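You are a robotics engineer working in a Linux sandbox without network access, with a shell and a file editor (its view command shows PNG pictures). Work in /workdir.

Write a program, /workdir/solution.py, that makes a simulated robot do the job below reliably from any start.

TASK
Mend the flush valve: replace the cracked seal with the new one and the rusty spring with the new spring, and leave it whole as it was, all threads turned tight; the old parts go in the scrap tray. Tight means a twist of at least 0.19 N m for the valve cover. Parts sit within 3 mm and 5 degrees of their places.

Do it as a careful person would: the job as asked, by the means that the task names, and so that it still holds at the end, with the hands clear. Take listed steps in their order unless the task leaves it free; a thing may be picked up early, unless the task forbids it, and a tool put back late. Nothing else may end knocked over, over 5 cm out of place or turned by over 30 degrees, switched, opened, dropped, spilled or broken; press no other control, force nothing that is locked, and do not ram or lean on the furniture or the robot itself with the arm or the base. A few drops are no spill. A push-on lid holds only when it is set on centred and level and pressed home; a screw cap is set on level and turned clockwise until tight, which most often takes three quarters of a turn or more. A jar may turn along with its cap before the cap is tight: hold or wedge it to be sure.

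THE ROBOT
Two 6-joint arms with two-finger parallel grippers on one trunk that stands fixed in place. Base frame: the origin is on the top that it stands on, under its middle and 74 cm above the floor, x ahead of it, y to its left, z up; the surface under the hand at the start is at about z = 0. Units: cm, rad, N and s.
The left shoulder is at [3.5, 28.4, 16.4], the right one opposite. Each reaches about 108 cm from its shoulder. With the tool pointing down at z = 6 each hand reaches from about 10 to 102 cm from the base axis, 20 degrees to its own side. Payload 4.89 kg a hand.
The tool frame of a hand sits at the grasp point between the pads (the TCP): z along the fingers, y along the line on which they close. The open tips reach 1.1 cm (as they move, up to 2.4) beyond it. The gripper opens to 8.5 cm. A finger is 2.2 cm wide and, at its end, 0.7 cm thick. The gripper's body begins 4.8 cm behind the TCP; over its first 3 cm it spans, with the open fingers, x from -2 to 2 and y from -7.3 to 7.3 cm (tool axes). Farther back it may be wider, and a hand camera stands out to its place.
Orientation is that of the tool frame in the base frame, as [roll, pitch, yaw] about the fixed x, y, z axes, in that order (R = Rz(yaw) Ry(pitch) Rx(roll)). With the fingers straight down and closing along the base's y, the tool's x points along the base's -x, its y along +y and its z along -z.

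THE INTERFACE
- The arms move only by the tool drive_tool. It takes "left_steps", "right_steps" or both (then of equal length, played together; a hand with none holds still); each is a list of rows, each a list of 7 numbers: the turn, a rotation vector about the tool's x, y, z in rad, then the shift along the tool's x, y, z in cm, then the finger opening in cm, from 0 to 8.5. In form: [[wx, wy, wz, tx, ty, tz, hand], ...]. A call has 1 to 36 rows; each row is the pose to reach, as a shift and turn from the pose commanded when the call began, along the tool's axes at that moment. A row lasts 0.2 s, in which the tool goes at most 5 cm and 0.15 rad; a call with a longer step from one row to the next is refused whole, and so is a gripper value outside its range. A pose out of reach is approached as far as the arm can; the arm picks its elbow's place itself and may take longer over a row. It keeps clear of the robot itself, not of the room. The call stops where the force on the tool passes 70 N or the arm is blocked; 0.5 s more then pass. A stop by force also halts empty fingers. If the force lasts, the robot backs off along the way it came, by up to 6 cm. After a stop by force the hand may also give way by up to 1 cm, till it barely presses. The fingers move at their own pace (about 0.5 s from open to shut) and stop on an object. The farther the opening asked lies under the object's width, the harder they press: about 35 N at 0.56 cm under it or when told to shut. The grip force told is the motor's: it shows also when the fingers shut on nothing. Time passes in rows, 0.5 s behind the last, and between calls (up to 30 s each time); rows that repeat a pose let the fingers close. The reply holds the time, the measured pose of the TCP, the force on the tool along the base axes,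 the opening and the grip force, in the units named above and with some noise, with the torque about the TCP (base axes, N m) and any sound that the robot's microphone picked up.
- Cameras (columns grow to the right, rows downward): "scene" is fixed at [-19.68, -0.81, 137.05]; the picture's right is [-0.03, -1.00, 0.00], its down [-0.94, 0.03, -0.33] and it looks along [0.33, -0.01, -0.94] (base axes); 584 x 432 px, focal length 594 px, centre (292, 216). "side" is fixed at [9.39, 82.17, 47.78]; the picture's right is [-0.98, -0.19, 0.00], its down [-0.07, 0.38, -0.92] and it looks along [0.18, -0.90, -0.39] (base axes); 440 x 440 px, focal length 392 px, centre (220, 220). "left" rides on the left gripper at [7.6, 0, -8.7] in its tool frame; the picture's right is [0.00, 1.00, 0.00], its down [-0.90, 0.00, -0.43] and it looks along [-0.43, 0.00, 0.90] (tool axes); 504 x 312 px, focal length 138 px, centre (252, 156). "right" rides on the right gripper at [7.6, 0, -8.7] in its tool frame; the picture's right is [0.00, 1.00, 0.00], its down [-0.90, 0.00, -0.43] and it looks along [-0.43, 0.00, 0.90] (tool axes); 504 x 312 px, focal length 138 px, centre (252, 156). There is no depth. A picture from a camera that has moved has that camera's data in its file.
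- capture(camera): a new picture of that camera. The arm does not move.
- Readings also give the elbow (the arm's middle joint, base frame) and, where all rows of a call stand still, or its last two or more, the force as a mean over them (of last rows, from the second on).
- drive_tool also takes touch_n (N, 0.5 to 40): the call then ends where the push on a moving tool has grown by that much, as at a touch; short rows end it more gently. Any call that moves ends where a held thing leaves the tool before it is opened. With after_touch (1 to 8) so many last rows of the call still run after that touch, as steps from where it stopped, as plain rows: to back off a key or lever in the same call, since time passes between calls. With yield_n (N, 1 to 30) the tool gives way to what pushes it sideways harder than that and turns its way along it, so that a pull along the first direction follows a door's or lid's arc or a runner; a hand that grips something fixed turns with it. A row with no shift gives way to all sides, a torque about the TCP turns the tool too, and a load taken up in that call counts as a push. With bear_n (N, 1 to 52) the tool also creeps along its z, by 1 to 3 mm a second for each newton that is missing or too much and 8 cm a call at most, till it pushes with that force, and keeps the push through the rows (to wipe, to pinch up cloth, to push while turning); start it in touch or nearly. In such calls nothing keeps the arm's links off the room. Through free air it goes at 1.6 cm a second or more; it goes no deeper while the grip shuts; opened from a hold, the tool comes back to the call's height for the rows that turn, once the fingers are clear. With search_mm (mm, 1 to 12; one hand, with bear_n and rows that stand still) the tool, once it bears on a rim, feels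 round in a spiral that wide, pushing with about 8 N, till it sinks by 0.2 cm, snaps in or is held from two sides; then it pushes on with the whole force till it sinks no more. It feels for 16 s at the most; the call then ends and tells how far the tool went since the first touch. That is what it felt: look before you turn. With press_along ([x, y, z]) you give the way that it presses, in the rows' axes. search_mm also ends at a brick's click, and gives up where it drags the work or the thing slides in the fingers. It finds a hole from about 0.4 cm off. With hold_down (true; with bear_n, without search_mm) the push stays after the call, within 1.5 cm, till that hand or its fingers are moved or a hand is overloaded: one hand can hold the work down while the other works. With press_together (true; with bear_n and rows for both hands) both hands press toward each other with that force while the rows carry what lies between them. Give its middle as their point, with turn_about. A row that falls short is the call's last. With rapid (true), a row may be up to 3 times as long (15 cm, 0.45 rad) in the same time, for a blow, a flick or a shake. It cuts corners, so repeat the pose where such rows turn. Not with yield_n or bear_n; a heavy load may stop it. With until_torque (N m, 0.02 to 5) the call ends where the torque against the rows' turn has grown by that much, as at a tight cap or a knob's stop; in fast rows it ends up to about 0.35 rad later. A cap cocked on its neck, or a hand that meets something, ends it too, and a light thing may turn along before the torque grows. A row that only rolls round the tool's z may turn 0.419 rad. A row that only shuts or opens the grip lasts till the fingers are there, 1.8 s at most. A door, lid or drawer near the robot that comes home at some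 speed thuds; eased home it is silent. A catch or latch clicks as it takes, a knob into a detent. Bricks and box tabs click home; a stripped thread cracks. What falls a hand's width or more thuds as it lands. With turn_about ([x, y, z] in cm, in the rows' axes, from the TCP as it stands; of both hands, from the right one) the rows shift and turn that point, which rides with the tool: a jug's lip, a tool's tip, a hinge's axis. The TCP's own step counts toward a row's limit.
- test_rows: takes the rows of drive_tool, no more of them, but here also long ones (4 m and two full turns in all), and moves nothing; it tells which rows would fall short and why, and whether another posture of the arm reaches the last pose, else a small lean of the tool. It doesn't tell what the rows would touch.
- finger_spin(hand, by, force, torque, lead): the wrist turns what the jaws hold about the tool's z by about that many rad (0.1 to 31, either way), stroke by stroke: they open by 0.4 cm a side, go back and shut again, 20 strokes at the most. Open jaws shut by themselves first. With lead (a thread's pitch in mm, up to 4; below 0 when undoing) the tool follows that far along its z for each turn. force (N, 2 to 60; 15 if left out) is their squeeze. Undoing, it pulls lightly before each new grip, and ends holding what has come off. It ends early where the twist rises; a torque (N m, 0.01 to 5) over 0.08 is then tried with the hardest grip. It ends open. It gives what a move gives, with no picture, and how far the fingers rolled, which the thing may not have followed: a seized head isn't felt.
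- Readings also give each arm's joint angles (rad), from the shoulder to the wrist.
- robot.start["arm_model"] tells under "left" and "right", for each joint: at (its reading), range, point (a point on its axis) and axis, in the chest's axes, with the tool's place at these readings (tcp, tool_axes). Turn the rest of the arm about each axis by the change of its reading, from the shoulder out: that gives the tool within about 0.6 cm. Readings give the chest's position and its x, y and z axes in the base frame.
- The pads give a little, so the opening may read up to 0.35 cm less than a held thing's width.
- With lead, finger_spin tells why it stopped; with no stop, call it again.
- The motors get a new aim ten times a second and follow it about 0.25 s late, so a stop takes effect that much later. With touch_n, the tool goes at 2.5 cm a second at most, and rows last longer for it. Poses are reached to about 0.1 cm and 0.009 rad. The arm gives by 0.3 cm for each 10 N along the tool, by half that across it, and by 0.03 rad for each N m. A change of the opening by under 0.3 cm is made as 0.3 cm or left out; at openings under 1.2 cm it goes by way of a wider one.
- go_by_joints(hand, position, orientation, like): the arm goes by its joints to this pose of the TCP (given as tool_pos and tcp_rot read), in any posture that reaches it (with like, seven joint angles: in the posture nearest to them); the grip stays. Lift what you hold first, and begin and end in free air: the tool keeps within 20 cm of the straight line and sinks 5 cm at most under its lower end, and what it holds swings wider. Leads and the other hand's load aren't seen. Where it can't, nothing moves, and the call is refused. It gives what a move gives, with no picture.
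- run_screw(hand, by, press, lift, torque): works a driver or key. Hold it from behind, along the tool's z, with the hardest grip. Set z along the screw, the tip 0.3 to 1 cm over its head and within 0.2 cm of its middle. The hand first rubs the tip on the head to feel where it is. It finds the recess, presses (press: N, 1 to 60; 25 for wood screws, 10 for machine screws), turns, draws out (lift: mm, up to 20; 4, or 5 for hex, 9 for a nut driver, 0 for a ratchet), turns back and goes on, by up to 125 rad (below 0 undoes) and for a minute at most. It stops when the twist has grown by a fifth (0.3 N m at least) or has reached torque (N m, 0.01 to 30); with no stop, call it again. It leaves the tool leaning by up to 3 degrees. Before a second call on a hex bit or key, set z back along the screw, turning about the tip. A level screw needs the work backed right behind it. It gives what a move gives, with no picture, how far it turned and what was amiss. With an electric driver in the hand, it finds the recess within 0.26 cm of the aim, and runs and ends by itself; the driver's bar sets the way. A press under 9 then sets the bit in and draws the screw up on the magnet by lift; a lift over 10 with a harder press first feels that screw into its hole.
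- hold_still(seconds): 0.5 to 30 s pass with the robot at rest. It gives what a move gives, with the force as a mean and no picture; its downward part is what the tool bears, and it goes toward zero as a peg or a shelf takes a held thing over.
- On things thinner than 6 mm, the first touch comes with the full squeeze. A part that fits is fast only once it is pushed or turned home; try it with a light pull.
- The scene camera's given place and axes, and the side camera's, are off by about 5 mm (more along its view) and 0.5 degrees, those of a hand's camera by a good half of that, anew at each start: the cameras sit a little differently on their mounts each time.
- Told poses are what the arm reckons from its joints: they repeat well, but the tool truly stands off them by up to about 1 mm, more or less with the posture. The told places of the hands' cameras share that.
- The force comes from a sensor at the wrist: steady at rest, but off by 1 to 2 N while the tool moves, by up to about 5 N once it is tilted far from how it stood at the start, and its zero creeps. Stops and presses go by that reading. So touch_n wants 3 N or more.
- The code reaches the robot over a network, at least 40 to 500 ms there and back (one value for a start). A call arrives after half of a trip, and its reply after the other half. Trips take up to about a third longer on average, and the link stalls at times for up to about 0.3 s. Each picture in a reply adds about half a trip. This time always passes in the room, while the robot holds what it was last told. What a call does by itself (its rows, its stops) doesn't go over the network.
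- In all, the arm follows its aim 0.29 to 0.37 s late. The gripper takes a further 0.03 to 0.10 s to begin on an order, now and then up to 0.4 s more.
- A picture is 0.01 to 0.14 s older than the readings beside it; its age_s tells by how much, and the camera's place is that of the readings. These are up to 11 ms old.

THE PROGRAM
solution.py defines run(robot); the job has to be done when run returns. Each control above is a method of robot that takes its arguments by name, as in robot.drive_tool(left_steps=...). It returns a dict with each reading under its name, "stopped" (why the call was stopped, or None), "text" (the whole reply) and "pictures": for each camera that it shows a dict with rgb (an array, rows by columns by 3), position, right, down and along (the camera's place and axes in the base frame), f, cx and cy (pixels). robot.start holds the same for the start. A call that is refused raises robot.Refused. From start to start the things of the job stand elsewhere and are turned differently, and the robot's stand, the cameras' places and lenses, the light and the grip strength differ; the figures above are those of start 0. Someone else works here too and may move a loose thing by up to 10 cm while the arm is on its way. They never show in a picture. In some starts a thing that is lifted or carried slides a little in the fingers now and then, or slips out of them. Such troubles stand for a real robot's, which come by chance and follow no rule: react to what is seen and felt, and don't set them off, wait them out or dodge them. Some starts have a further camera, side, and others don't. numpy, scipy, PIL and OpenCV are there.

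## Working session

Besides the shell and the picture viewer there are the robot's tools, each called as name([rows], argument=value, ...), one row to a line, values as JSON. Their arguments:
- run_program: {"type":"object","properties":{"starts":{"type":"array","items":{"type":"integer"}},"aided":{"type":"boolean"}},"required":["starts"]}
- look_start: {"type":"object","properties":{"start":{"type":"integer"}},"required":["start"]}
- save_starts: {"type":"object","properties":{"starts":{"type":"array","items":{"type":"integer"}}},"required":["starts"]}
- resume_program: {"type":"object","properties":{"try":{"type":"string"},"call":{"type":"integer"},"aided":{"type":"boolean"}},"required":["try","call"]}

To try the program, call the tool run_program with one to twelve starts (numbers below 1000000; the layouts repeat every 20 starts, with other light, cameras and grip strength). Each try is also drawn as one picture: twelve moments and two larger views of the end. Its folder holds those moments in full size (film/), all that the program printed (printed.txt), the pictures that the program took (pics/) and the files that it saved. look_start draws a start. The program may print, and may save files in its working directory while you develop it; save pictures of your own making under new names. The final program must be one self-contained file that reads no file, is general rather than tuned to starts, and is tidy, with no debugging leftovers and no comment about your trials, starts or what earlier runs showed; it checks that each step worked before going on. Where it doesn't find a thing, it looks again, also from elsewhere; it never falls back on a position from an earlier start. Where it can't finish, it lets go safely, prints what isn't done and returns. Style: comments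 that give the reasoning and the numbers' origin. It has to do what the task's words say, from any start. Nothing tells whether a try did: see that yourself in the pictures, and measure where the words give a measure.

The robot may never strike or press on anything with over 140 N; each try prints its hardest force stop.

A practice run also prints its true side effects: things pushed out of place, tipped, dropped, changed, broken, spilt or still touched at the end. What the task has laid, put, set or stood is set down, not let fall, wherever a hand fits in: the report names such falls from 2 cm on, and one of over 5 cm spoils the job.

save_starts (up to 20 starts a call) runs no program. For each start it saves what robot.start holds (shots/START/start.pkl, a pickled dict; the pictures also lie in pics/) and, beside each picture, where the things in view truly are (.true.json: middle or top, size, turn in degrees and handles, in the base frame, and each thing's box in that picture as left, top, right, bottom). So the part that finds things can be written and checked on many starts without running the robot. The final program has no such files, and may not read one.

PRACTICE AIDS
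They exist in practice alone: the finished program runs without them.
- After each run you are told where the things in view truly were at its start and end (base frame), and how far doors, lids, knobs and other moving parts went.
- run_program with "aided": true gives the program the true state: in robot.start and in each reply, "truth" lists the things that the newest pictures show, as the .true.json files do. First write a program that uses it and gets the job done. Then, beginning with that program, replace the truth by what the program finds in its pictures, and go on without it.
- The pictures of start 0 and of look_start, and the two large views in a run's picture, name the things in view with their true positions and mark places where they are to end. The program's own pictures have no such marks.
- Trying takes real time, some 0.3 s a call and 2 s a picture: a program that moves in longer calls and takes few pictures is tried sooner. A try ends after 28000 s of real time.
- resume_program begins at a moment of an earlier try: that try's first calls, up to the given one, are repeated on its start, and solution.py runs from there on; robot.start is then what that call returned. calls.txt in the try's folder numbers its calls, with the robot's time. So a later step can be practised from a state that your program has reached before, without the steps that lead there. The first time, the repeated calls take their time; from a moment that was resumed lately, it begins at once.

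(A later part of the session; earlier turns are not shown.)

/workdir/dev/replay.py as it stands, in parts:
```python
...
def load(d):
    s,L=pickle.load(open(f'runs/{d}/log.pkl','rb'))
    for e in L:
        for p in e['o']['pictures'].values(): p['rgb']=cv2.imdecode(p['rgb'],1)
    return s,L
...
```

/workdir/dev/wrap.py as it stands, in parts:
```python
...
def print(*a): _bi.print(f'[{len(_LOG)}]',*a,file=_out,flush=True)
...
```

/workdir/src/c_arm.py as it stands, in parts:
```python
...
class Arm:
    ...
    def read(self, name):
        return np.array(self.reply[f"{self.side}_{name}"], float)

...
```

```bash
cd /workdir && sed -n '421,$p' src/d_job.py
```

```text
            if self.undone > THREAD:
                level = arm.pose[2]
                if not arm.plumb((0.8, 0.2), touch_n=8):        # its weight is 2.4 N
                    return
                arm.plumb((level - arm.pose[2], BRISK))
            self.regrip_cover(back)
            arm.roll(stroke, np.clip(THREAD - self.undone, 0, PITCH * stroke / (2 * np.pi)))
            self.undone += PITCH * stroke / (2 * np.pi)
            back = -stroke
        raise Setback("the valve cover doesn't come off")

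    @staticmethod
    def gripping(part, bearing, lean):
        """Poses for a last look at the part, for the fingertips 1.5 cm over its top, and for the grip.

        The hand comes in along its fingers, the way that takes least room.
        """
        low = pose_for(part.place, part.hold(lean), bearing, lean)
        entry = low.copy()
        entry[:3] -= tool_axes(low)[:, 2] * (min(part.profile[1], 3.7) + 1.5) / np.cos(lean)
        return [entry if lean else pose_for(part.place + (part.profile[1] + 15) * UP, EYE, bearing, 0.0), entry, low]

    def pick_up(self, part, first_guess=True):
        """Take the part from where it was found; with its own lean if there is room. Returns the lean."""
        arm, bench = self.arm, self.bench
        bearings = BEARINGS if part.lying is None else (part.lying, part.lying + np.pi)
        leans = dict.fromkeys([0.0 if part.turns else part.lean, 0.0, LEAN / 2, LEAN, TIP_FROM])
        for part.slack, lean in product((SLACK, SLACK / 2), leans):
            choices = [self.gripping(part, bearing, lean) for bearing in bearings]
            if bench.approach(arm, choices, part.opening, bench.solids(part)):
                break
        else:
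            raise Crowded(f"the {arm.side} hand has no room to grip the {part.name}")
        self.examine(part, arm.look())
        _, entry, low = self.gripping(part, arm.pose[3], lean)
        arm.move(entry, entry, step=2.5)
        if arm.move(low, step=0.4, touch_n=4):
            raise Setback(f"the hand met something on its way down to the {part.name}")
        try:
            arm.grip(part, part.place)
        except Missed:
            if part.lying is None or not first_guess:
                raise
            # A lying part may have been caught by its ends: its outline doesn't always tell them from its sides.
            arm.move(entry, step=1.5)
            part.lying += np.pi / 2
            return self.pick_up(part, False)
        arm.move(entry, step=1.5)
        part.slack = SLACK
        return lean

    def fetch(self, part):
        """End with the part upright in the hand, held as the stem needs it. Out of a corner it is moved first."""
        for _ in range(5):
            self.locate(part)
            lean = self.pick_up(part)
            if not part.turns and lean == part.lean and part.place[2] < PLATE[2]:
                return
            self.park(part.turns)
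        raise Setback(f"the {part.name} can't be stood upright")

    # Putting parts down

    def lower_onto(self, floor):
        """Lower the held part till it rests, and check that it does so at about the floor's height."""
        arm, part = self.arm, self.arm.load
        # It may sit higher in the fingers than reckoned, so the way ends only where they would touch down.
        beyond = max(part.profile[1] - 3.7, 0) + 0.6
        if not arm.plumb((floor + 0.8 - arm.load_place()[2], BRISK), (-0.8 - beyond, GENTLE), touch_n=3.5):
            raise Setback(f"the {part.name} found nothing to rest on")
        # It may have slid down in the fingers, but not by more than they held of it.
        if arm.load_place()[2] > floor + min(0.8 * part.profile[1], 2):
            raise Setback(f"something is in the way under the {part.name}")

    def park(self, turns=0):
        """Set the held part on a bare spot of the bench, and give it that many quarter turns there."""
        arm, part = self.arm, self.arm.load
        for place in self.bench.parking_places(arm, part):
            choices = [[pose_for(place + z * UP, arm.hold, bearing, arm.pose[4]) for z in (4, 0)]
                       for bearing in BEARINGS]
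            if turns:
                choices = [poses + self.tipping(part, place, poses[0][3]) for poses in choices]
            if self.bench.approach(arm, choices, part.opening, self.bench.solids()):
                self.lower_onto(0)
                arm.release("bench")
                part.place[2], part.lying = 0, None if part.lying is None else arm.pose[3]
                for _ in range(turns):
                    self.tip_over(part)
                return
        raise NoWay(f"there is no room for the {part.name}")

    @staticmethod
    def tipping(part, place, bearing):
        """Poses that give the part a quarter turn: over it, gripping it, lifted, turned, and set down.

        It is held as deep as lets the pads' one corner clear the bench before, and the other after.
        """
        (length, height), tip = part.profile, tip_reach(part.width)
        down, ahead = (-tool_axes([0, 0, 0, 0, lean])[2] for lean in (TIP_FROM, TIP_TO))
        middle = (down * (down @ [-PAD, 0, tip] - min(height / 2 - 0.2, 1.4))
                  + ahead * (ahead @ [PAD, 0, tip] - min(length / 2 - 0.1, 1.4)))
        high = np.hypot(length, height) / 2 + 1.2
        stages = [(height + 2, TIP_FROM), (height / 2, TIP_FROM), (high, TIP_FROM),
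                  (high, TIP_TO), (length / 2, TIP_TO)]
        return [pose_for(place + z * UP, middle, bearing, lean) for z, lean in stages]

    def tip_over(self, part):
        """Give the part that was just set down a quarter turn about the line on which the fingers close."""
        arm = self.arm
        over, low, lifted, tipped, rested = self.tipping(part, part.place, arm.pose[3])
        arm.move(arm.pose + 2 * RISE, over, opening=part.opening)
        arm.move(low, step=0.35, touch_n=4)
        arm.grip(part, part.place)
        arm.move(lifted, tipped, step=1.5)
        arm.hold = (part.place - rested[:3]) @ tool_axes(rested)
        part.lying = rested[3] if part.lying is None else None
        self.lower_onto(0)
        arm.release("bench")
        part.place[2] = 0

    def find_tray(self):
        """Look at the tray again, since it is loose and may have been moved. Returns the picture."""
        arm, bench = self.arm, self.bench
        if arm.load:
            # From 10 cm short of it, so that the shut fingers don't hide it.
            choices = [[pose_for(at_height(bench.tray[0] - 10 * heading(bearing), 26), EYE, bearing, arm.pose[4])]
                       for bearing in BEARINGS]
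            bench.go(arm, choices, arm.opening, bench.solids())
            view = arm.look()
        else:
            view = self.look_down(bench.tray[0], 25, arm.pose[4])
        tray = find_rectangle([view], orange, TRAY, at_height(bench.tray[0], 0.8 * TRAY[2]), 24)
        tray = tray or find_rectangle([view] + bench.fixed_views(), orange, TRAY, at_height(BENCH, TRAY[2] / 2), 55)
        if tray is None:
            raise NoWay(f"the {arm.side} arm doesn't get to see the scrap tray")
        for part in bench.parts:
            if part.where == "tray" and apart(tray[0], bench.tray[0]) > 2.5:    # more than two looks differ by
                part.place = part.place + tray[0] - bench.tray[0]
        bench.tray = tray
        return view

    def scrap(self):
        """Set the held part down in the tray, where the fingers have most room to open."""
        arm, part = self.arm, self.arm.load
        self.find_tray()
        middle, yaw = self.bench.tray
        opening = arm.read("finger_gap") + 1.0
        # The small spring goes toward one end, which leaves the rest to the seal.
        shifts = (-3.6, 3.6) if part is self.old_spring else (-3, -2, -1, 1, 2, 3)
        choices = [[pose_for(at_height(middle + shift * heading(yaw), z), arm.hold, yaw + bearing, arm.pose[4])
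                    for z in (TRAY[2] + 1, TRAY_FLOOR)] for shift in shifts for bearing in BEARINGS]
        self.bench.go(arm, choices, opening, self.bench.solids())
        self.lower_onto(TRAY_FLOOR)
        arm.release("bench", opening)
        self.find_tray()
        if self.bench.floor(part.place) != TRAY_FLOOR:
            raise Setback(f"the scrap tray isn't under the {part.name}")
        part.where = "tray"

    # Building up

    def thread_on(self, meets, rests):
        """Lead the held part down the stem, given its underside's height as it meets the tip and as it rests."""
        arm, part = self.arm, self.arm.load
        seated = rests + min(0.8 * part.height, 0.5 * (meets - rests))      # it may have slid down in the fingers
        for attempt in range(5):
            # The bore has only 0.1 cm of play. Where it lands on the tip, the hand feels round for the way in.
            aim = arm.stem(part, meets + 0.6) + 0.2 * (attempt > 1) * heading(attempt * 2 * np.pi / 3)
            touched = arm.move(pose_for(aim, arm.hold, arm.pose[3], part.lean), step=BRISK, touch_n=6)
            if (touched or arm.plumb((-1.3, 0.15), touch_n=6)) and arm.load_place()[2] > seated:
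                arm.send([[0] * 6 + [arm.opening]] * 2, bear_n=7, search_mm=5, press_along=(-UP @ arm.axes).tolist())
            for _ in range(3):      # a stop may come from rubbing on the stem
                depth = arm.load_place()[2] - rests
                if depth > 0.25:
                    arm.plumb((min(0.6 - depth, 0), BRISK), (-min(depth, 0.6) - 0.6, GENTLE), touch_n=7)
            # The seat's height proves the stack below, whose thinnest part measures 1 cm.
            if arm.load_place()[2] < rests - 0.45:
                raise Setback(f"the {part.name} finds nothing to rest on")
            if arm.load_place()[2] < seated:
                return
            if arm.plumb((max(meets + 0.6 - arm.load_place()[2], 0.6), BRISK), touch_n=15):
                break
        raise Setback(f"the {part.name} doesn't go down the stem")

    def fit_ring(self):
        """See how the held ring sits in the fingers, and lead it to its seat."""
        arm, part = self.arm, self.arm.load
        view = arm.look()
        arm.learn(view, *self.bench.valve)
        top = arm.load_place() + part.height * UP
        seen, clear = find_circle(view, top, part.radii, 0.7)
        if clear > 0.3:
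            arm.hold = arm.in_tool(seen - part.height * UP)
        self.thread_on(STEM_TOP, part.seat)
        arm.release("stem")

    def fit_cover(self):
        """Set the cover on its thread, run it down clockwise, and tighten it by the measured twist."""
        arm, cover = self.arm, self.cover
        arm.settle()
        self.thread_on(STEM_TOP - cover.height + 0.6, cover.seat + THREAD)     # its roof is 0.6 cm thick
        self.undone = THREAD
        ahead, back = self.roll_room()
        stroke = back - ahead
        for _ in range(12):
            self.regrip_cover(back)
            before = arm.links(arm.pose[None])[2][0]
            snug = arm.roll(-stroke, step=0.3, bear_n=4, until_torque=0.15)
            back = abs(arm.links(arm.pose[None])[2][0] - before)
            self.undone -= PITCH * back / (2 * np.pi)
            if snug:
                break
        self.regrip_cover(back)
        arm.release("stem")
        idle = arm.read("torque")[2]
        arm.grip(cover, arm.stem(cover, cover.seat))
        # The twist rises over the last half radian, to 0.4 N m where the cover bottoms.
        twists = [0.0]
        while len(twists) < 30 and twists[-1] < 0.42:
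            arm.roll(-0.04)
            twists.append(arm.read("torque")[2] - idle)
        arm.release("stem")
        # Cocked on its thread it would also be stiff, but a turn or more too soon.
        if max(twists) < TIGHT or self.undone > PITCH:
            raise Setback("the valve cover doesn't get tight")
        print(f"The valve cover took a twist of {max(twists):.2f} N m.")

    def fit_button(self):
        """Set the button on the stem's tip, press it home with the fingertips, and try it with a light pull."""
        arm, button = self.arm, self.button
        arm.settle()
        self.thread_on(STEM_TOP, button.seat + 0.1)
        holding = arm.pose
        holding[2] = button.seat + button.hold(0.0)[2]
        over = holding + (button.seat + button.height + tip_reach(0) + 0.6 - holding[2]) * RISE
        # A push fit takes up to 24 N, more than a weak grip would pass on.
        for push in (24, 32):
            arm.release("stem")
            arm.move(over)
            arm.set_fingers(0.0)
            arm.plumb((-2.2, 0.2), touch_n=push)
            arm.move(over)
            arm.set_fingers(button.opening)
            arm.move(holding, step=BRISK, touch_n=6)
            arm.grip(button, arm.stem(button, button.seat))
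            # Home, it holds 19 N; loose, it would come along with its own 0.5 N.
            if arm.plumb((0.5, 0.06), touch_n=4):
                arm.release("stem")
                return
            arm.plumb((-0.7, GENTLE), touch_n=4)
        raise Setback("the push button doesn't snap home")

    # The whole

    def lies_well(self, part, goal):
        """Find a part that has gone astray on its way to bench or tray, and tell whether it got there even so."""
        bench = self.bench
        if goal == "tray" and apart(part.place, bench.tray[0]) < 20:
            view = self.find_tray()
            place = find_in_tray(view, part, bench.tray, bench.solids(part))
            if place is not None and not (part.sure and bench.floor(part.place) != TRAY_FLOOR):
                part.place, part.sure = place, True
                return True
        self.locate(part)
        return (bench.floor(part.place) == TRAY_FLOOR) == (goal == "tray")

    def attempt(self, part, goal):
        """One try at bringing the part from wherever it is to the bench, the tray or the stem."""
        if self.arm.stems is None:
            self.gauge()
        if part.where == "stem":
            self.take_off(part)
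        elif goal == "stem":
            self.fetch(part)
        elif self.lies_well(part, goal):
            part.where = goal
            return
        else:
            self.pick_up(part)
        if goal == "bench":
            self.park()
        elif goal == "tray":
            self.scrap()
        else:
            self.go_over_stem(part)
            {self.cover: self.fit_cover, self.button: self.fit_button}.get(part, self.fit_ring)()
            self.back_off()

    def make_room(self, part):
        """Move a neighbour away from a part that the hand can't get at; tell whether there was one."""
        bench, span = self.bench, 15        # what the leaning hand covers
        others = [other for other in bench.parts if other is not part and other.where == "bench"
                  and other.sure and apart(other.place, part.place) < span]
        if others:
            other = min(others, key=lambda other: apart(other.place, part.place) - other.height)
            self.locate(other)
            self.pick_up(other)
            bench.bare[apart(bench.ground, part.place) < span] = False
            self.park()
        return bool(others)

    def transfer(self, part, goal):
        """Bring one part to its goal, beginning anew after each setback; tell whether it got there."""
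        far = self.bench.tray[0] if goal == "tray" else part.place if goal == "stem" else None
        # Beyond 72 cm a leaning hand has few bearings left.
        swap = far is not None and apart(far, self.arm.base) > 72 > apart(far, self.idle.base)
        tries, crowded = 0, False
        while tries < 10 and self.arm.reply["time_s"] < TIME_LIMIT:
            try:
                if tries:
                    self.let_go()
                if swap and not (crowded and self.make_room(part)):
                    self.change_arms()
                self.attempt(part, goal)
                return True
            except Setback as setback:
                print(f"Setback: {setback}.")
                tries += 3 if isinstance(setback, Lost) else 1
                swap = isinstance(setback, (NoWay, Lost))       # the other arm reaches and sees other places
                crowded = isinstance(setback, Crowded) and not crowded
                self.take_stock(self.arm.load or part, setback)
        return False

    def take_stock(self, part, setback):
        """Note where the part is likeliest to be after the setback."""
        valve = self.bench.valve[0]
        if isinstance(setback, Slipped):
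            self.arm.release("stem" if apart(self.arm.load_place(), valve) < 0.6 else "bench")
            part.place[2], part.sure, part.turns, part.lying = 0, False, 0, None
        elif isinstance(setback, Missed) and part.where == "stem":
            part.where, part.place, part.sure = "bench", valve, False
        elif isinstance(setback, Lost) and part.place is not None and apart(part.place, valve) < 3:
            part.where = "stem"
        part.upset = True

    def back_off(self):
        """Lift the hand clear of the work. A part that sticks on the stem is left there, as far down as it goes."""
        arm = self.arm
        if not self.bench.valve or apart(arm.pose, self.bench.valve[0]) > 3:
            arm.move(arm.raised(arm.pose, max(arm.pose[2], 8)))
        elif not arm.load:
            arm.plumb((max(STEM_TOP + 5 - arm.pose[2], 0), FAST))
        elif arm.plumb((max(OVER_STEM - arm.load_place()[2], 0), BRISK), touch_n=12):
            arm.plumb((arm.load.seat - arm.load_place()[2], 2 * GENTLE), touch_n=6)
            arm.release("stem")
            self.back_off()

    def let_go(self):
        """Get the hand empty and clear, without dropping what it holds."""
        arm = self.arm
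        self.back_off()
        if not arm.load:
            return
        try:
            self.park()
        except NoWay:       # then it goes onto whatever is under it
            arm.plumb((-0.5 - arm.load_place()[2], 2 * GENTLE), touch_n=4)
            arm.release("stem" if apart(arm.load_place(), self.bench.valve[0]) < 0.6 else "bench")
        self.back_off()

    def mend(self):
        self.survey()
        for part, goal in list(self.steps):
            if self.transfer(part, goal):
                self.steps.remove((part, goal))
                print(f"The {part.name} is {'in' if goal == 'tray' else 'on'} the {goal}.")
            elif goal == "tray" and part.where != "stem":
                self.let_go()       # the valve can be mended all the same
            else:
                raise GiveUp(f"the {part.name} can't be brought to the {goal}")

    def stand_down(self):
        """End with the hands empty and clear, however the job went."""
        for _ in range(3):
            try:
                self.let_go()
                self.rest(self.arm)
                return
            except Setback as setback:
                print(f"Setback: {setback}.")
                if isinstance(setback, Slipped):
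                    self.arm.load = None


def run(robot):
    job = Job(robot)
    try:
        job.mend()
    except (GiveUp, Setback) as reason:
        print(f"Giving up: {reason}.")
    job.stand_down()
    if job.steps:
        print("Not done:", ", ".join(f"the {part.name} to the {goal}" for part, goal in job.steps))
    else:
        print("The valve is mended.")
```

```bash
cd /workdir && cat dev/pic.py; python - <<'E'
import json,glob
for f in sorted(glob.glob('runs/023_start1007/pics/*.json'))[4:26]:
    d=json.load(open(f)); print(f.split('/')[-1], {k:(v if k!='position' else [round(x,1) for x in v]) for k,v in d.items() if k in('position','time_s','age_s')})
E
sed -n 100,146p runs/023_start1007/calls.txt | tr '\n' ';'
```

```text
# pic.py cols scale crop(l,t,r,b|-|c) RUN:call ...  -> pics/m.png
import pickle,sys,os,numpy as np,cv2
if os.path.exists('pics/m.png'): os.remove('pics/m.png')
cols,sc,crop=int(sys.argv[1]),float(sys.argv[2]),sys.argv[3]
if crop=='c': crop='217,152,287,222'
C={}; ims=[]; run=None
for a in sys.argv[4:]:
    if ':' in a: run,a=a.split(':')
    if run not in C: C[run]=pickle.load(open(f'runs/{run}/log.pkl','rb'))[1]
    im=cv2.imdecode(list(C[run][int(a)-1]['o']['pictures'].values())[0]['rgb'],1)[...,::-1]
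    if crop!='-': l,t,r,b=map(int,crop.split(',')); im=im[t:b,l:r]
    im=cv2.resize(np.ascontiguousarray(im),None,fx=sc,fy=sc,interpolation=cv2.INTER_CUBIC)
    cv2.putText(im,f'{run[-7:]}:{a}',(2,10),0,0.35,(0,255,255)); ims.append(im)
h=max(i.shape[0] for i in ims); w=max(i.shape[1] for i in ims)
M=np.zeros((h*((len(ims)+cols-1)//cols),w*cols,3),np.uint8)
for k,i in enumerate(ims): M[k//cols*h:k//cols*h+i.shape[0],k%cols*w:k%cols*w+i.shape[1]]=i
cv2.imwrite('pics/m.png',M); print(M.shape)
012_right.json {'position': [32.1, -10.3, 32.1], 'age_s': 0.049}
015_right.json {'position': [23.7, -17.2, 32.1], 'age_s': 0.044}
019_right.json {'position': [16.8, -8.8, 32.1], 'age_s': 0.03}
022_right.json {'position': [25.2, -2.0, 32.2], 'age_s': 0.035}
027_right.json {'position': [22.2, -2.7, 31.5], 'age_s': 0.041}
043_right.json {'position': [20.5, -3.5, 35.5], 'age_s': 0.031}
084_right.json {'position': [24.2, -10.0, 33.4], 'age_s': 0.047}
098_right.json {'position': [24.2, -10.1, 33.4], 'age_s': 0.047}
106_right.json {'position': [36.7, 22.9, 26.0], 'age_s': 0.043}
116_right.json {'position': [27.7, 16.6, 25.0], 'age_s': 0.048}
120_right.json {'position': [24.3, -10.1, 33.3], 'age_s': 0.043}
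134_right.json {'position': [24.3, -10.2, 33.3], 'age_s': 0.033}
147_right.json {'position': [24.4, -10.1, 33.3], 'age_s': 0.028}
159_right.json {'position': [27.7, 16.4, 25.1], 'age_s': 0.035}
164_right.json {'position': [25.1, 26.1, 33.9], 'age_s': 0.024}
165_scene.json {'position': [0.2, 11.0, 103.1], 'age_s': 0.077}
166_side.json {'position': [-4.0, 103.7, 64.1], 'age_s': 0.101}
172_right.json {'position': [19.2, -19.0, 25.2], 'age_s': 0.039}
178_right.json {'position': [19.3, -16.3, 25.0], 'age_s': 0.05}
184_right.json {'position': [20.2, -16.0, 25.0], 'age_s': 0.048}
188_right.json {'position': [20.2, -15.9, 34.0], 'age_s': 0.034}
189_scene.json {'position': [0.2, 11.0, 103.1], 'age_s': 0.101}
100 191.8 s drive_tool;101 195.7 s drive_tool;102 196.9 s drive_tool;103 197.0 s test_rows;104 201.0 s drive_tool;105 202.0 s drive_tool;106 202.1 s capture;107 207.1 s drive_tool;108 208.9 s drive_tool;109 213.7 s drive_tool;110 213.9 s test_rows;111 219.3 s drive_tool;112 223.1 s drive_tool;113 224.3 s drive_tool;114 224.3 s test_rows;115 229.7 s drive_tool;116 230.7 s drive_tool;117 230.8 s capture;118 236.1 s drive_tool;119 237.9 s drive_tool;120 243.1 s drive_tool;121 243.4 s test_rows;122 247.6 s drive_tool;123 248.9 s drive_tool;124 249.9 s drive_tool;125 250.1 s test_rows;126 252.5 s drive_tool;127 253.4 s drive_tool;128 253.5 s capture;129 254.0 s test_rows;130 256.9 s drive_tool;131 257.9 s drive_tool;132 258.0 s capture;133 258.2 s capture;134 258.4 s capture;135 258.7 s test_rows;136 258.9 s test_rows;137 259.0 s test_rows;138 264.9 s drive_tool;139 265.9 s drive_tool;140 266.0 s capture;141 266.2 s test_rows;142 266.4 s test_rows;143 274.2 s drive_tool;144 275.2 s drive_tool;145 275.3 s capture;146 276.4 s drive_tool;
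```

```bash
cd /workdir && python - <<'E'
import cv2,numpy as np
d='runs/023_start1007/pics/'
ims=[cv2.imread(d+n+'.png') for n in ('159_right','164_right','165_scene','166_side')]
h=max(i.shape[0] for i in ims); w=max(i.shape[1] for i in ims)
M=np.zeros((2*h,2*w,3),np.uint8)
for k,i in enumerate(ims): M[k//2*h:k//2*h+i.shape[0],k%2*w:k%2*w+i.shape[1]]=i
cv2.imwrite('pics/m.png',M)
E
```

```text
(no output)
```

View /workdir/pics/m.png

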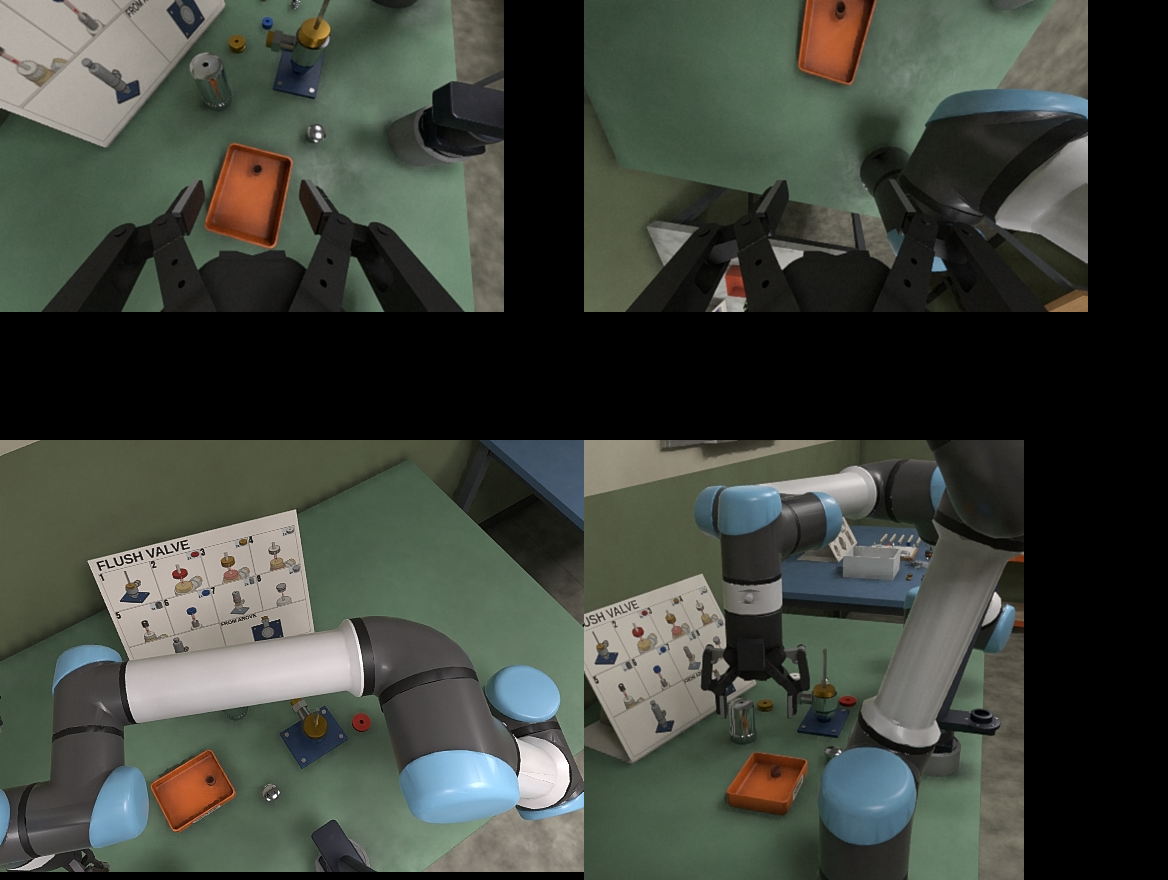

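run_program(starts=[1012,1013,1014,1015,1016,1017,1018,1019,1020,1021,1022,1023])

```text
start 1012: the program ran to its end; ended at 636 s after 367 calls; force stops 0; side effects: none; picture: runs/024_start1012/film.png
truly, at the start (base frame, cm): new seal middle [9.3, -26.6, 0.5], turned 174.0 degrees; new spring middle [44.4, -13.5, 1.0], turned -155.0 degrees; valve cover middle [24.3, 5.0, 11.5], turned -90.0 degrees; push button middle [24.3, 5.0, 17.6], turned -90.0 degrees; scrap top [27.8, 32.0, 0.4], turned -90.0 degrees; leaflet middle [50.0, 17.5, 13.3], turned -89.0 degrees
truly, at the end (base frame, cm): new seal middle [24.3, 5.1, 9.0], turned -125.0 degrees; piston middle [24.4, 5.0, 10.2], turned 98.0 degrees; new spring middle [24.4, 5.1, 13.0], turned -5.0 degrees; spring retainer middle [24.3, 5.1, 14.5], turned -59.0 degrees; valve cover middle [24.3, 5.0, 11.5], turned 105.0 degrees; push button middle [24.3, 5.0, 17.6], turned -75.0 degrees; cracked seal middle [28.1, 31.1, 0.9], turned -46.0 degrees; rusty spring middle [28.1, 35.9, 1.4], turned -45.0 degrees; scrap top [27.8, 32.0, 0.4], turned -90.0 degrees
The push button is on the bench.
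The valve cover is on the bench.
The spring retainer is on the bench.
The rusty spring is in the tray.
The strainer is on the bench.
The piston is on the bench.
The cracked seal is in the tray.
Setback: the left hand has no room to grip the new seal.
The new seal is on the stem.
Setback: the piston isn't where it was.
The piston is on the stem.
The strainer is on the stem.
The new spring is on the stem.
The spring retainer is on the stem.
The valve cover took a twist of 0.51 N m.
The valve cover is on the stem.
The push button is on the stem.
The valve is mended.

start 1013: the program ran to its end; ended at 611 s after 322 calls; force stops 0; side effects: none; picture: runs/024_start1013/film.png
truly, at the start (base frame, cm): new seal middle [19.6, -25.0, 0.5], turned 27.0 degrees; new spring middle [26.4, -33.4, 1.0], turned 118.0 degrees; valve cover middle [19.3, -10.0, 11.5], turned -90.0 degrees; push button middle [19.3, -10.0, 17.6], turned -90.0 degrees; scrap top [22.8, 17.0, 0.4], turned -90.0 degrees; leaflet middle [51.7, -7.2, 13.3], turned -93.0 degrees
truly, at the end (base frame, cm): new seal middle [19.4, -10.0, 9.0], turned -140.0 degrees; new spring middle [19.4, -9.9, 13.0], turned -151.0 degrees; valve cover middle [19.3, -10.0, 11.5], turned 96.0 degrees; push button middle [19.3, -10.0, 17.6], turned -90.0 degrees; cracked seal middle [22.6, 17.8, 0.9], turned 136.0 degrees; rusty spring middle [22.8, 13.3, 1.4], turned -179.0 degrees; scrap top [22.8, 17.0, 0.4], turned -90.0 degrees
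The push button is on the bench.
The valve cover is on the bench.
The spring retainer is on the bench.
The rusty spring is in the tray.
The strainer is on the bench.
The piston is on the bench.
The cracked seal is in the tray.
The new seal is on the stem.
The piston is on the stem.
The strainer is on the stem.
The new spring is on the stem.
The spring retainer is on the stem.
The valve cover took a twist of 0.65 N m.
The valve cover is on the stem.
The push button is on the stem.
The valve is mended.

start 1014: the program ran to its end; ended at 621 s after 339 calls; force stops 0; side effects: none; picture: runs/024_start1014/film.png
truly, at the start (base frame, cm): new seal middle [18.7, -9.9, 0.5], turned 37.0 degrees; new spring middle [9.0, -3.5, 1.0], turned 73.0 degrees; valve cover middle [19.3, 5.0, 11.5], turned -90.0 degrees; push button middle [19.3, 5.0, 17.6], turned -90.0 degrees; scrap top [22.8, 32.0, 0.4], turned -90.0 degrees; leaflet middle [54.4, 10.6, 13.3], turned -106.0 degrees
truly, at the end (base frame, cm): new seal middle [19.3, 5.0, 9.0], turned -83.0 degrees; new spring middle [19.3, 5.0, 13.0], turned 14.0 degrees; valve cover middle [19.3, 5.0, 11.5], turned 84.0 degrees; push button middle [19.3, 5.0, 17.7], turned -105.0 degrees; cracked seal middle [23.1, 29.3, 0.9], turned -59.0 degrees; rusty spring middle [23.2, 35.8, 1.4], turned 15.0 degrees; scrap top [22.8, 32.0, 0.4], turned -90.0 degrees
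The push button is on the bench.
The valve cover is on the bench.
The spring retainer is on the bench.
The rusty spring is in the tray.
The strainer is on the bench.
The piston is on the bench.
The cracked seal is in the tray.
The new seal is on the stem.
The piston is on the stem.
The strainer is on the stem.
The new spring is on the stem.
The spring retainer is on the stem.
The valve cover took a twist of 0.61 N m.
The valve cover is on the stem.
The push button is on the stem.
The valve is mended.

start 1015: the program ran to its end; ended at 593 s after 364 calls; force stops 0; side effects: none; picture: runs/024_start1015/film.png
truly, at the start (base frame, cm): new seal middle [5.0, 11.4, 0.5], turned 12.0 degrees; new spring middle [21.3, -7.3, 1.0], turned -84.0 degrees; valve cover middle [14.3, 5.0, 11.5], turned -90.0 degrees; push button middle [14.3, 5.0, 17.6], turned -90.0 degrees; scrap top [17.8, 32.0, 0.4], turned -90.0 degrees
truly, at the end (base frame, cm): new seal middle [14.3, 5.0, 9.0], turned 28.0 degrees; new spring middle [14.4, 5.0, 13.0], turned 173.0 degrees; valve cover middle [14.3, 5.0, 11.5], turned 62.0 degrees; push button middle [14.3, 5.0, 17.6], turned -120.0 degrees; cracked seal middle [17.6, 31.1, 0.9], turned -65.0 degrees; rusty spring middle [18.2, 35.8, 1.4], turned 31.0 degrees; scrap top [17.8, 32.0, 0.4], turned -90.0 degrees
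The push button is on the bench.
The valve cover is on the bench.
The spring retainer is on the bench.
The rusty spring is in the tray.
The strainer is on the bench.
The piston is on the bench.
The cracked seal is in the tray.
The new seal is on the stem.
The piston is on the stem.
The strainer is on the stem.
The new spring is on the stem.
The spring retainer is on the stem.
The valve cover took a twist of 0.62 N m.
The valve cover is on the stem.
The push button is on the stem.
The valve is mended.

start 1016: the program ran to its end; ended at 569 s after 320 calls; force stops 0; side effects: none; picture: runs/024_start1016/film.png
truly, at the start (base frame, cm): new seal middle [25.6, 21.9, 0.5], turned -78.0 degrees; new spring middle [10.5, 8.3, 1.0], turned 60.0 degrees; valve cover middle [25.7, 5.0, 11.5], turned 90.0 degrees; push button middle [25.7, 5.0, 17.6], turned 90.0 degrees; scrap top [22.2, -22.0, 0.4], turned 90.0 degrees
truly, at the end (base frame, cm): new seal middle [25.7, 5.0, 9.0], turned -69.0 degrees; new spring middle [25.7, 4.9, 13.0], turned 106.0 degrees; valve cover middle [25.7, 5.0, 11.5], turned -87.0 degrees; push button middle [25.7, 5.0, 17.6], turned 91.0 degrees; cracked seal middle [22.0, -24.5, 0.9], turned 59.0 degrees; rusty spring middle [22.0, -18.8, 1.4], turned -95.0 degrees; scrap top [22.2, -22.0, 0.4], turned 90.0 degrees
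The push button is on the bench.
The valve cover is on the bench.
The spring retainer is on the bench.
The rusty spring is in the tray.
The strainer is on the bench.
The piston is on the bench.
The cracked seal is in the tray.
The new seal is on the stem.
The piston is on the stem.
The strainer is on the stem.
The new spring is on the stem.
The spring retainer is on the stem.
The valve cover took a twist of 0.60 N m.
The valve cover is on the stem.
The push button is on the stem.
The valve is mended.

start 1017: the program ran to its end; ended at 564 s after 339 calls; force stops 0; side effects: none; picture: runs/024_start1017/film.png
truly, at the start (base frame, cm): new seal middle [18.2, -14.9, 0.5], turned 16.0 degrees; new spring middle [24.8, -10.5, 1.0], turned 25.0 degrees; valve cover middle [24.3, 0.0, 11.5], turned -90.0 degrees; push button middle [24.3, 0.0, 17.6], turned -90.0 degrees; scrap top [27.8, 27.0, 0.4], turned -90.0 degrees; leaflet middle [54.0, -12.1, 13.3], turned -87.0 degrees
truly, at the end (base frame, cm): new seal middle [24.3, 0.0, 9.0], turned -45.0 degrees; new spring middle [24.4, 0.1, 13.0], turned 10.0 degrees; valve cover middle [24.3, 0.0, 11.5], turned 78.0 degrees; push button middle [24.3, 0.0, 17.6], turned -60.0 degrees; cracked seal middle [28.0, 25.4, 0.9], turned -60.0 degrees; rusty spring middle [28.0, 30.9, 1.4], turned -46.0 degrees; scrap top [27.8, 27.0, 0.4], turned -90.0 degrees
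The push button is on the bench.
The valve cover is on the bench.
The spring retainer is on the bench.
The rusty spring is in the tray.
The strainer is on the bench.
The piston is on the bench.
The cracked seal is in the tray.
The new seal is on the stem.
The piston is on the stem.
The strainer is on the stem.
The new spring is on the stem.
The spring retainer is on the stem.
The valve cover took a twist of 0.68 N m.
The valve cover is on the stem.
The push button is on the stem.
The valve is mended.

start 1018: the program ran to its end; ended at 549 s after 319 calls; force stops 0; side effects: none; picture: runs/024_start1018/film.png
truly, at the start (base frame, cm): new seal middle [25.6, -45.2, 0.5], turned -71.0 degrees; new spring middle [33.6, -19.9, 1.0], turned -167.0 degrees; valve cover middle [24.3, -15.0, 11.5], turned -90.0 degrees; push button middle [24.3, -15.0, 17.6], turned -90.0 degrees; scrap top [27.8, 12.0, 0.4], turned -90.0 degrees; leaflet middle [52.6, -21.5, 13.3], turned -106.0 degrees
truly, at the end (base frame, cm): new seal middle [24.4, -15.0, 9.0], turned 124.0 degrees; new spring middle [24.4, -14.9, 13.0], turned 64.0 degrees; valve cover middle [24.3, -15.0, 11.5], turned 91.0 degrees; push button middle [24.3, -15.0, 17.6], turned -89.0 degrees; cracked seal middle [28.0, 12.6, 0.9], turned -164.0 degrees; rusty spring middle [28.0, 8.0, 1.4], turned -164.0 degrees; scrap top [27.8, 12.0, 0.4], turned -90.0 degrees
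The push button is on the bench.
The valve cover is on the bench.
The spring retainer is on the bench.
The rusty spring is in the tray.
The strainer is on the bench.
The piston is on the bench.
The cracked seal is in the tray.
The new seal is on the stem.
The piston is on the stem.
The strainer is on the stem.
The new spring is on the stem.
The spring retainer is on the stem.
The valve cover took a twist of 0.70 N m.
The valve cover is on the stem.
The push button is on the stem.
The valve is mended.

start 1019: the program ran to its end; ended at 559 s after 319 calls; force stops 0; side effects: none; picture: runs/024_start1019/film.png
truly, at the start (base frame, cm): new seal middle [6.7, -21.4, 0.5], turned -13.0 degrees; new spring middle [15.1, -24.5, 1.0], turned 59.0 degrees; valve cover middle [19.3, -15.0, 11.5], turned -90.0 degrees; push button middle [19.3, -15.0, 17.6], turned -90.0 degrees; scrap top [22.8, 12.0, 0.4], turned -90.0 degrees; leaflet middle [51.2, -28.2, 13.3], turned -102.0 degrees
truly, at the end (base frame, cm): new seal middle [19.3, -15.0, 9.0], turned 17.0 degrees; new spring middle [19.1, -14.9, 13.0], turned 91.0 degrees; valve cover middle [19.3, -15.0, 11.5], turned 100.0 degrees; push button middle [19.3, -15.0, 17.6], turned -91.0 degrees; cracked seal middle [22.8, 14.5, 0.9], turned -163.0 degrees; rusty spring middle [22.8, 8.2, 1.4], turned -164.0 degrees; scrap top [22.8, 12.0, 0.4], turned -90.0 degrees
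The push button is on the bench.
The valve cover is on the bench.
The spring retainer is on the bench.
The rusty spring is in the tray.
The strainer is on the bench.
The piston is on the bench.
The cracked seal is in the tray.
The new seal is on the stem.
The piston is on the stem.
The strainer is on the stem.
The new spring is on the stem.
The spring retainer is on the stem.
The valve cover took a twist of 0.57 N m.
The valve cover is on the stem.
The push button is on the stem.
The valve is mended.

start 1020: the program ran to its end; ended at 574 s after 344 calls; force stops 0; side effects: none; picture: runs/024_start1020/film.png
truly, at the start (base frame, cm): new seal middle [9.9, -20.9, 0.5], turned 164.0 degrees; new spring middle [16.2, -30.9, 1.0], turned -36.0 degrees; valve cover middle [19.3, 0.0, 11.5], turned -90.0 degrees; push button middle [19.3, 0.0, 17.6], turned -90.0 degrees; scrap top [22.8, 27.0, 0.4], turned -90.0 degrees; leaflet middle [44.5, -13.8, 13.3], turned -108.0 degrees
truly, at the end (base frame, cm): new seal middle [19.4, 0.0, 9.0], turned -107.0 degrees; new spring middle [19.4, 0.0, 13.0], turned -6.0 degrees; valve cover middle [19.3, 0.0, 11.5], turned 60.0 degrees; push button middle [19.3, 0.0, 17.7], turned -75.0 degrees; cracked seal middle [22.6, 29.0, 0.9], turned 136.0 degrees; rusty spring middle [22.8, 23.5, 1.4], turned -103.0 degrees; scrap top [22.8, 27.0, 0.4], turned -90.0 degrees
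The push button is on the bench.
The valve cover is on the bench.
The spring retainer is on the bench.
The rusty spring is in the tray.
The strainer is on the bench.
The piston is on the bench.
The cracked seal is in the tray.
The new seal is on the stem.
The piston is on the stem.
The strainer is on the stem.
The new spring is on the stem.
The spring retainer is on the stem.
The valve cover took a twist of 0.43 N m.
The valve cover is on the stem.
The push button is on the stem.
The valve is mended.

start 1021: the program ran to its end; ended at 561 s after 324 calls; force stops 0; side effects: none; picture: runs/024_start1021/film.png
truly, at the start (base frame, cm): new seal middle [10.0, -22.8, 0.5], turned 114.0 degrees; new spring middle [29.9, -14.7, 1.0], turned 59.0 degrees; valve cover middle [24.3, -5.0, 11.5], turned -90.0 degrees; push button middle [24.3, -5.0, 17.6], turned -90.0 degrees; scrap top [27.8, 22.0, 0.4], turned -90.0 degrees; leaflet middle [58.8, -12.0, 13.3], turned -91.0 degrees
truly, at the end (base frame, cm): new seal middle [24.3, -4.9, 9.0], turned -116.0 degrees; new spring middle [24.4, -5.0, 13.0], turned -153.0 degrees; valve cover middle [24.3, -5.0, 11.5], turned 111.0 degrees; push button middle [24.3, -5.0, 17.6], turned -90.0 degrees; cracked seal middle [27.9, 23.0, 0.9], turned -172.0 degrees; rusty spring middle [27.8, 18.5, 1.4], turned -134.0 degrees; scrap top [27.8, 22.0, 0.4], turned -90.0 degrees
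The push button is on the bench.
The valve cover is on the bench.
The spring retainer is on the bench.
The rusty spring is in the tray.
The strainer is on the bench.
The piston is on the bench.
The cracked seal is in the tray.
The new seal is on the stem.
The piston is on the stem.
The strainer is on the stem.
The new spring is on the stem.
The spring retainer is on the stem.
The valve cover took a twist of 0.63 N m.
The valve cover is on the stem.
The push button is on the stem.
The valve is mended.

start 1022: the program ran to its end; ended at 681 s after 340 calls; force stops 0; side effects: none; picture: runs/024_start1022/film.png
truly, at the start (base frame, cm): new seal middle [34.9, -26.9, 0.5], turned 67.0 degrees; new spring middle [22.5, -40.6, 1.0], turned 78.0 degrees; valve cover middle [24.3, -15.0, 11.5], turned -90.0 degrees; push button middle [24.3, -15.0, 17.6], turned -90.0 degrees; scrap top [27.8, 12.0, 0.4], turned -90.0 degrees; leaflet middle [58.0, -16.8, 13.3], turned -82.0 degrees
truly, at the end (base frame, cm): new seal middle [24.4, -15.0, 9.0], turned -173.0 degrees; new spring middle [24.1, -14.8, 13.0], turned -176.0 degrees; valve cover middle [24.3, -15.0, 11.5], turned 93.0 degrees; push button middle [24.3, -15.0, 17.6], turned -105.0 degrees; cracked seal middle [28.1, 12.5, 0.9], turned -163.0 degrees; rusty spring middle [28.0, 8.3, 1.4], turned -164.0 degrees; scrap top [27.8, 12.0, 0.4], turned -90.0 degrees
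The push button is on the bench.
The valve cover is on the bench.
The spring retainer is on the bench.
The rusty spring is in the tray.
The strainer is on the bench.
The piston is on the bench.
The cracked seal is in the tray.
The new seal is on the stem.
The piston is on the stem.
The strainer is on the stem.
The new spring is on the stem.
Setback: the spring retainer isn't where it was.
The spring retainer is on the stem.
The valve cover took a twist of 0.53 N m.
The valve cover is on the stem.
The push button is on the stem.
The valve is mended.

start 1023: the program ran to its end; ended at 701 s after 415 calls; force stops 0; side effects: none; picture: runs/024_start1023/film.png
truly, at the start (base frame, cm): new seal middle [22.9, -21.9, 0.5], turned -173.0 degrees; new spring middle [28.3, -28.7, 1.0], turned 44.0 degrees; valve cover middle [19.3, -10.0, 11.5], turned -90.0 degrees; push button middle [19.3, -10.0, 17.6], turned -90.0 degrees; scrap top [22.8, 17.0, 0.4], turned -90.0 degrees; leaflet middle [48.9, -9.9, 13.3], turned -84.0 degrees
truly, at the end (base frame, cm): new seal middle [19.3, -10.0, 9.0], turned 143.0 degrees; piston middle [19.3, -10.0, 10.2], turned -75.0 degrees; strainer middle [19.4, -10.0, 11.5], turned 180.0 degrees; new spring middle [19.3, -10.0, 13.0], turned -108.0 degrees; spring retainer middle [19.3, -10.0, 14.5], turned -90.0 degrees; valve cover middle [19.3, -10.0, 11.5], turned 97.0 degrees; push button middle [19.3, -10.0, 17.7], turned -105.0 degrees; cracked seal middle [22.8, 19.5, 0.9], turned -30.0 degrees; rusty spring middle [23.0, 13.5, 1.4], turned 180.0 degrees; scrap top [22.8, 17.0, 0.4], turned -90.0 degrees
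The push button is on the bench.
The valve cover is on the bench.
The spring retainer is on the bench.
The rusty spring is in the tray.
The strainer is on the bench.
Setback: the piston has slipped out of the fingers.
Setback: the piston is nowhere to be seen.
The piston is on the bench.
The cracked seal is in the tray.
The new seal is on the stem.
The piston is on the stem.
The strainer is on the stem.
The new spring is on the stem.
The spring retainer is on the stem.
The valve cover took a twist of 0.54 N m.
The valve cover is on the stem.
The push button is on the stem.
The valve is mended.
```

```bash
cd /workdir && cat dev/final.py dev/wrap.py && ls runs | sed 's/_start.*//' | sort | uniq -c | tr '\n' ' ' && ls runs/024_start1022 && python - <<'E'
import json,glob
f=sorted(glob.glob('shots/*/pics/*scene.true.json'))[2]
print(f); print(open(f).read()[:1500])
E
```

```text
# last truth of every part in aided tries
import pickle,sys,numpy as np
W={'new seal':9.0,'piston':10.2,'strainer':11.5,'new spring':13.0,'spring retainer':14.5,'valve cover':11.5,'push button':17.6}
for d in sys.argv[1:]:
    s,L=pickle.load(open(d+'/log.pkl','rb')); T={t['name']:t for t in s['truth']}; c=np.array(T['valve cover']['centre'][:2]); K={}
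    for k,e in enumerate(L,1):
        for t in e['o'].get('truth',[]): T[t['name']]=t; K[t['name']]=k
    print(d[-8:],' '.join(f"{n.split()[-1][:4]} {np.linalg.norm(T[n]['centre'][:2]-c):.2f}/{T[n]['centre'][2]-z:+.1f}/{T[n]['tilt']}" for n,z in W.items()),'|',[(np.round(np.subtract(T[n]['centre'],T['scrap']['top']),1).tolist(),T[n]['tilt']) for n in('cracked seal','rusty spring')])


# ---- development wrapper: logging and watchdog only
import time as _t, pickle as _pk, sys as _sys, signal as _sg, traceback as _tb, builtins as _bi
cv2.setNumThreads(1)
_LOG=[]; _T0=_t.time(); _LIMIT=2200; _sg.alarm(_LIMIT+200); _out=open('log.txt','w')
def print(*a): _bi.print(f'[{len(_LOG)}]',*a,file=_out,flush=True)
class _Spy:
    def __init__(s,r): s.r=r; s.start=r.start; s.Refused=r.Refused
    def __getattr__(s,n):
        f=getattr(s.r,n)
        def call(**kw):
            if _t.time()-_T0>_LIMIT: raise RuntimeError('watchdog')
            t=_t.time(); o=f(**kw)
            st=[x.name for x in _tb.extract_stack()[:-1] if x.filename.endswith('solution.py') and x.name not in('run','mend','<genexpr>','send')]
            e={k:v for k,v in o.items() if k not in('text','pictures')}
            e['pictures']={c:dict(p,rgb=cv2.imencode('.png',p['rgb'])[1]) for c,p in o['pictures'].items()}
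            _LOG.append(dict(n=n,kw=kw,o=e,st=st,t=t-_T0,dt=_t.time()-t))
            s.truth=o.pop('truth',None) or getattr(s,'__dict__').get('truth')
            return o
        return call
_run=run
def run(robot):
    try: _run(_Spy(robot))
    except BaseException: print(_tb.format_exc()); _bi.print('CRASH')
    finally:
        _pk.dump((robot.start,_LOG),open('log.pkl','wb')); _bi.print('real',round(_t.time()-_T0),'cpu',round(_t.process_time()),open('log.txt').read().splitlines()[-1:])
      1 002       1 003       1 004       1 005       1 006       1 007       1 008       4 009       6 010       4 011       4 012       6 013       4 014       1 015      12 016      12 017      12 018      12 019      12 020      12 021      12 023      12 024 calls.txt
film
film.png
pics
printed.txt
solution.py
shots/10/pics/000_scene.true.json
{"time_s": 0.0, "things": [{"name": "new seal", "centre": [13.3, -15.0, 0.5], "size": [4.0, 3.8, 1.0], "yaw": -151.0, "tilt": 0, "foot_top_z": [0.0, 1.0], "box": [320, 259, 337, 276]}, {"name": "new spring", "centre": [30.6, -9.6, 1.0], "size": [1.9, 1.8, 2.0], "yaw": -150.0, "tilt": 0, "foot_top_z": [0.0, 2.0]}, {"name": "valve cover", "centre": [24.3, -5.0, 11.5], "size": [5.6, 5.5, 8.3], "yaw": -90.0, "tilt": 0, "foot_top_z": [7.3, 15.6], "box": [250, 241, 277, 274]}, {"name": "push button", "centre": [24.3, -5.0, 17.6], "size": [3.4, 3.4, 2.3], "yaw": -90.0, "tilt": 0, "foot_top_z": [16.5, 18.8], "box": [253, 238, 270, 255]}, {"name": "scrap", "top": [27.8, 22.0, 0.4], "size": [13.4, 10.4], "yaw": -90.0}, {"name": "leaflet", "centre": [57.9, -3.1, 13.3], "size": [42.0, 19.3, 26.5], "yaw": -83.0, "tilt": 0, "foot_top_z": [0.0, 26.5], "box": [33, 57, 240, 281]}, {"name": "scrap tray", "centre": [27.8, 22.0, 1.5], "size": [14.0, 11.0, 3.0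], "yaw": -90.0, "tilt": 0, "foot_top_z": [0.0, 3.0], "box": [132, 310, 212, 391]}]}
```

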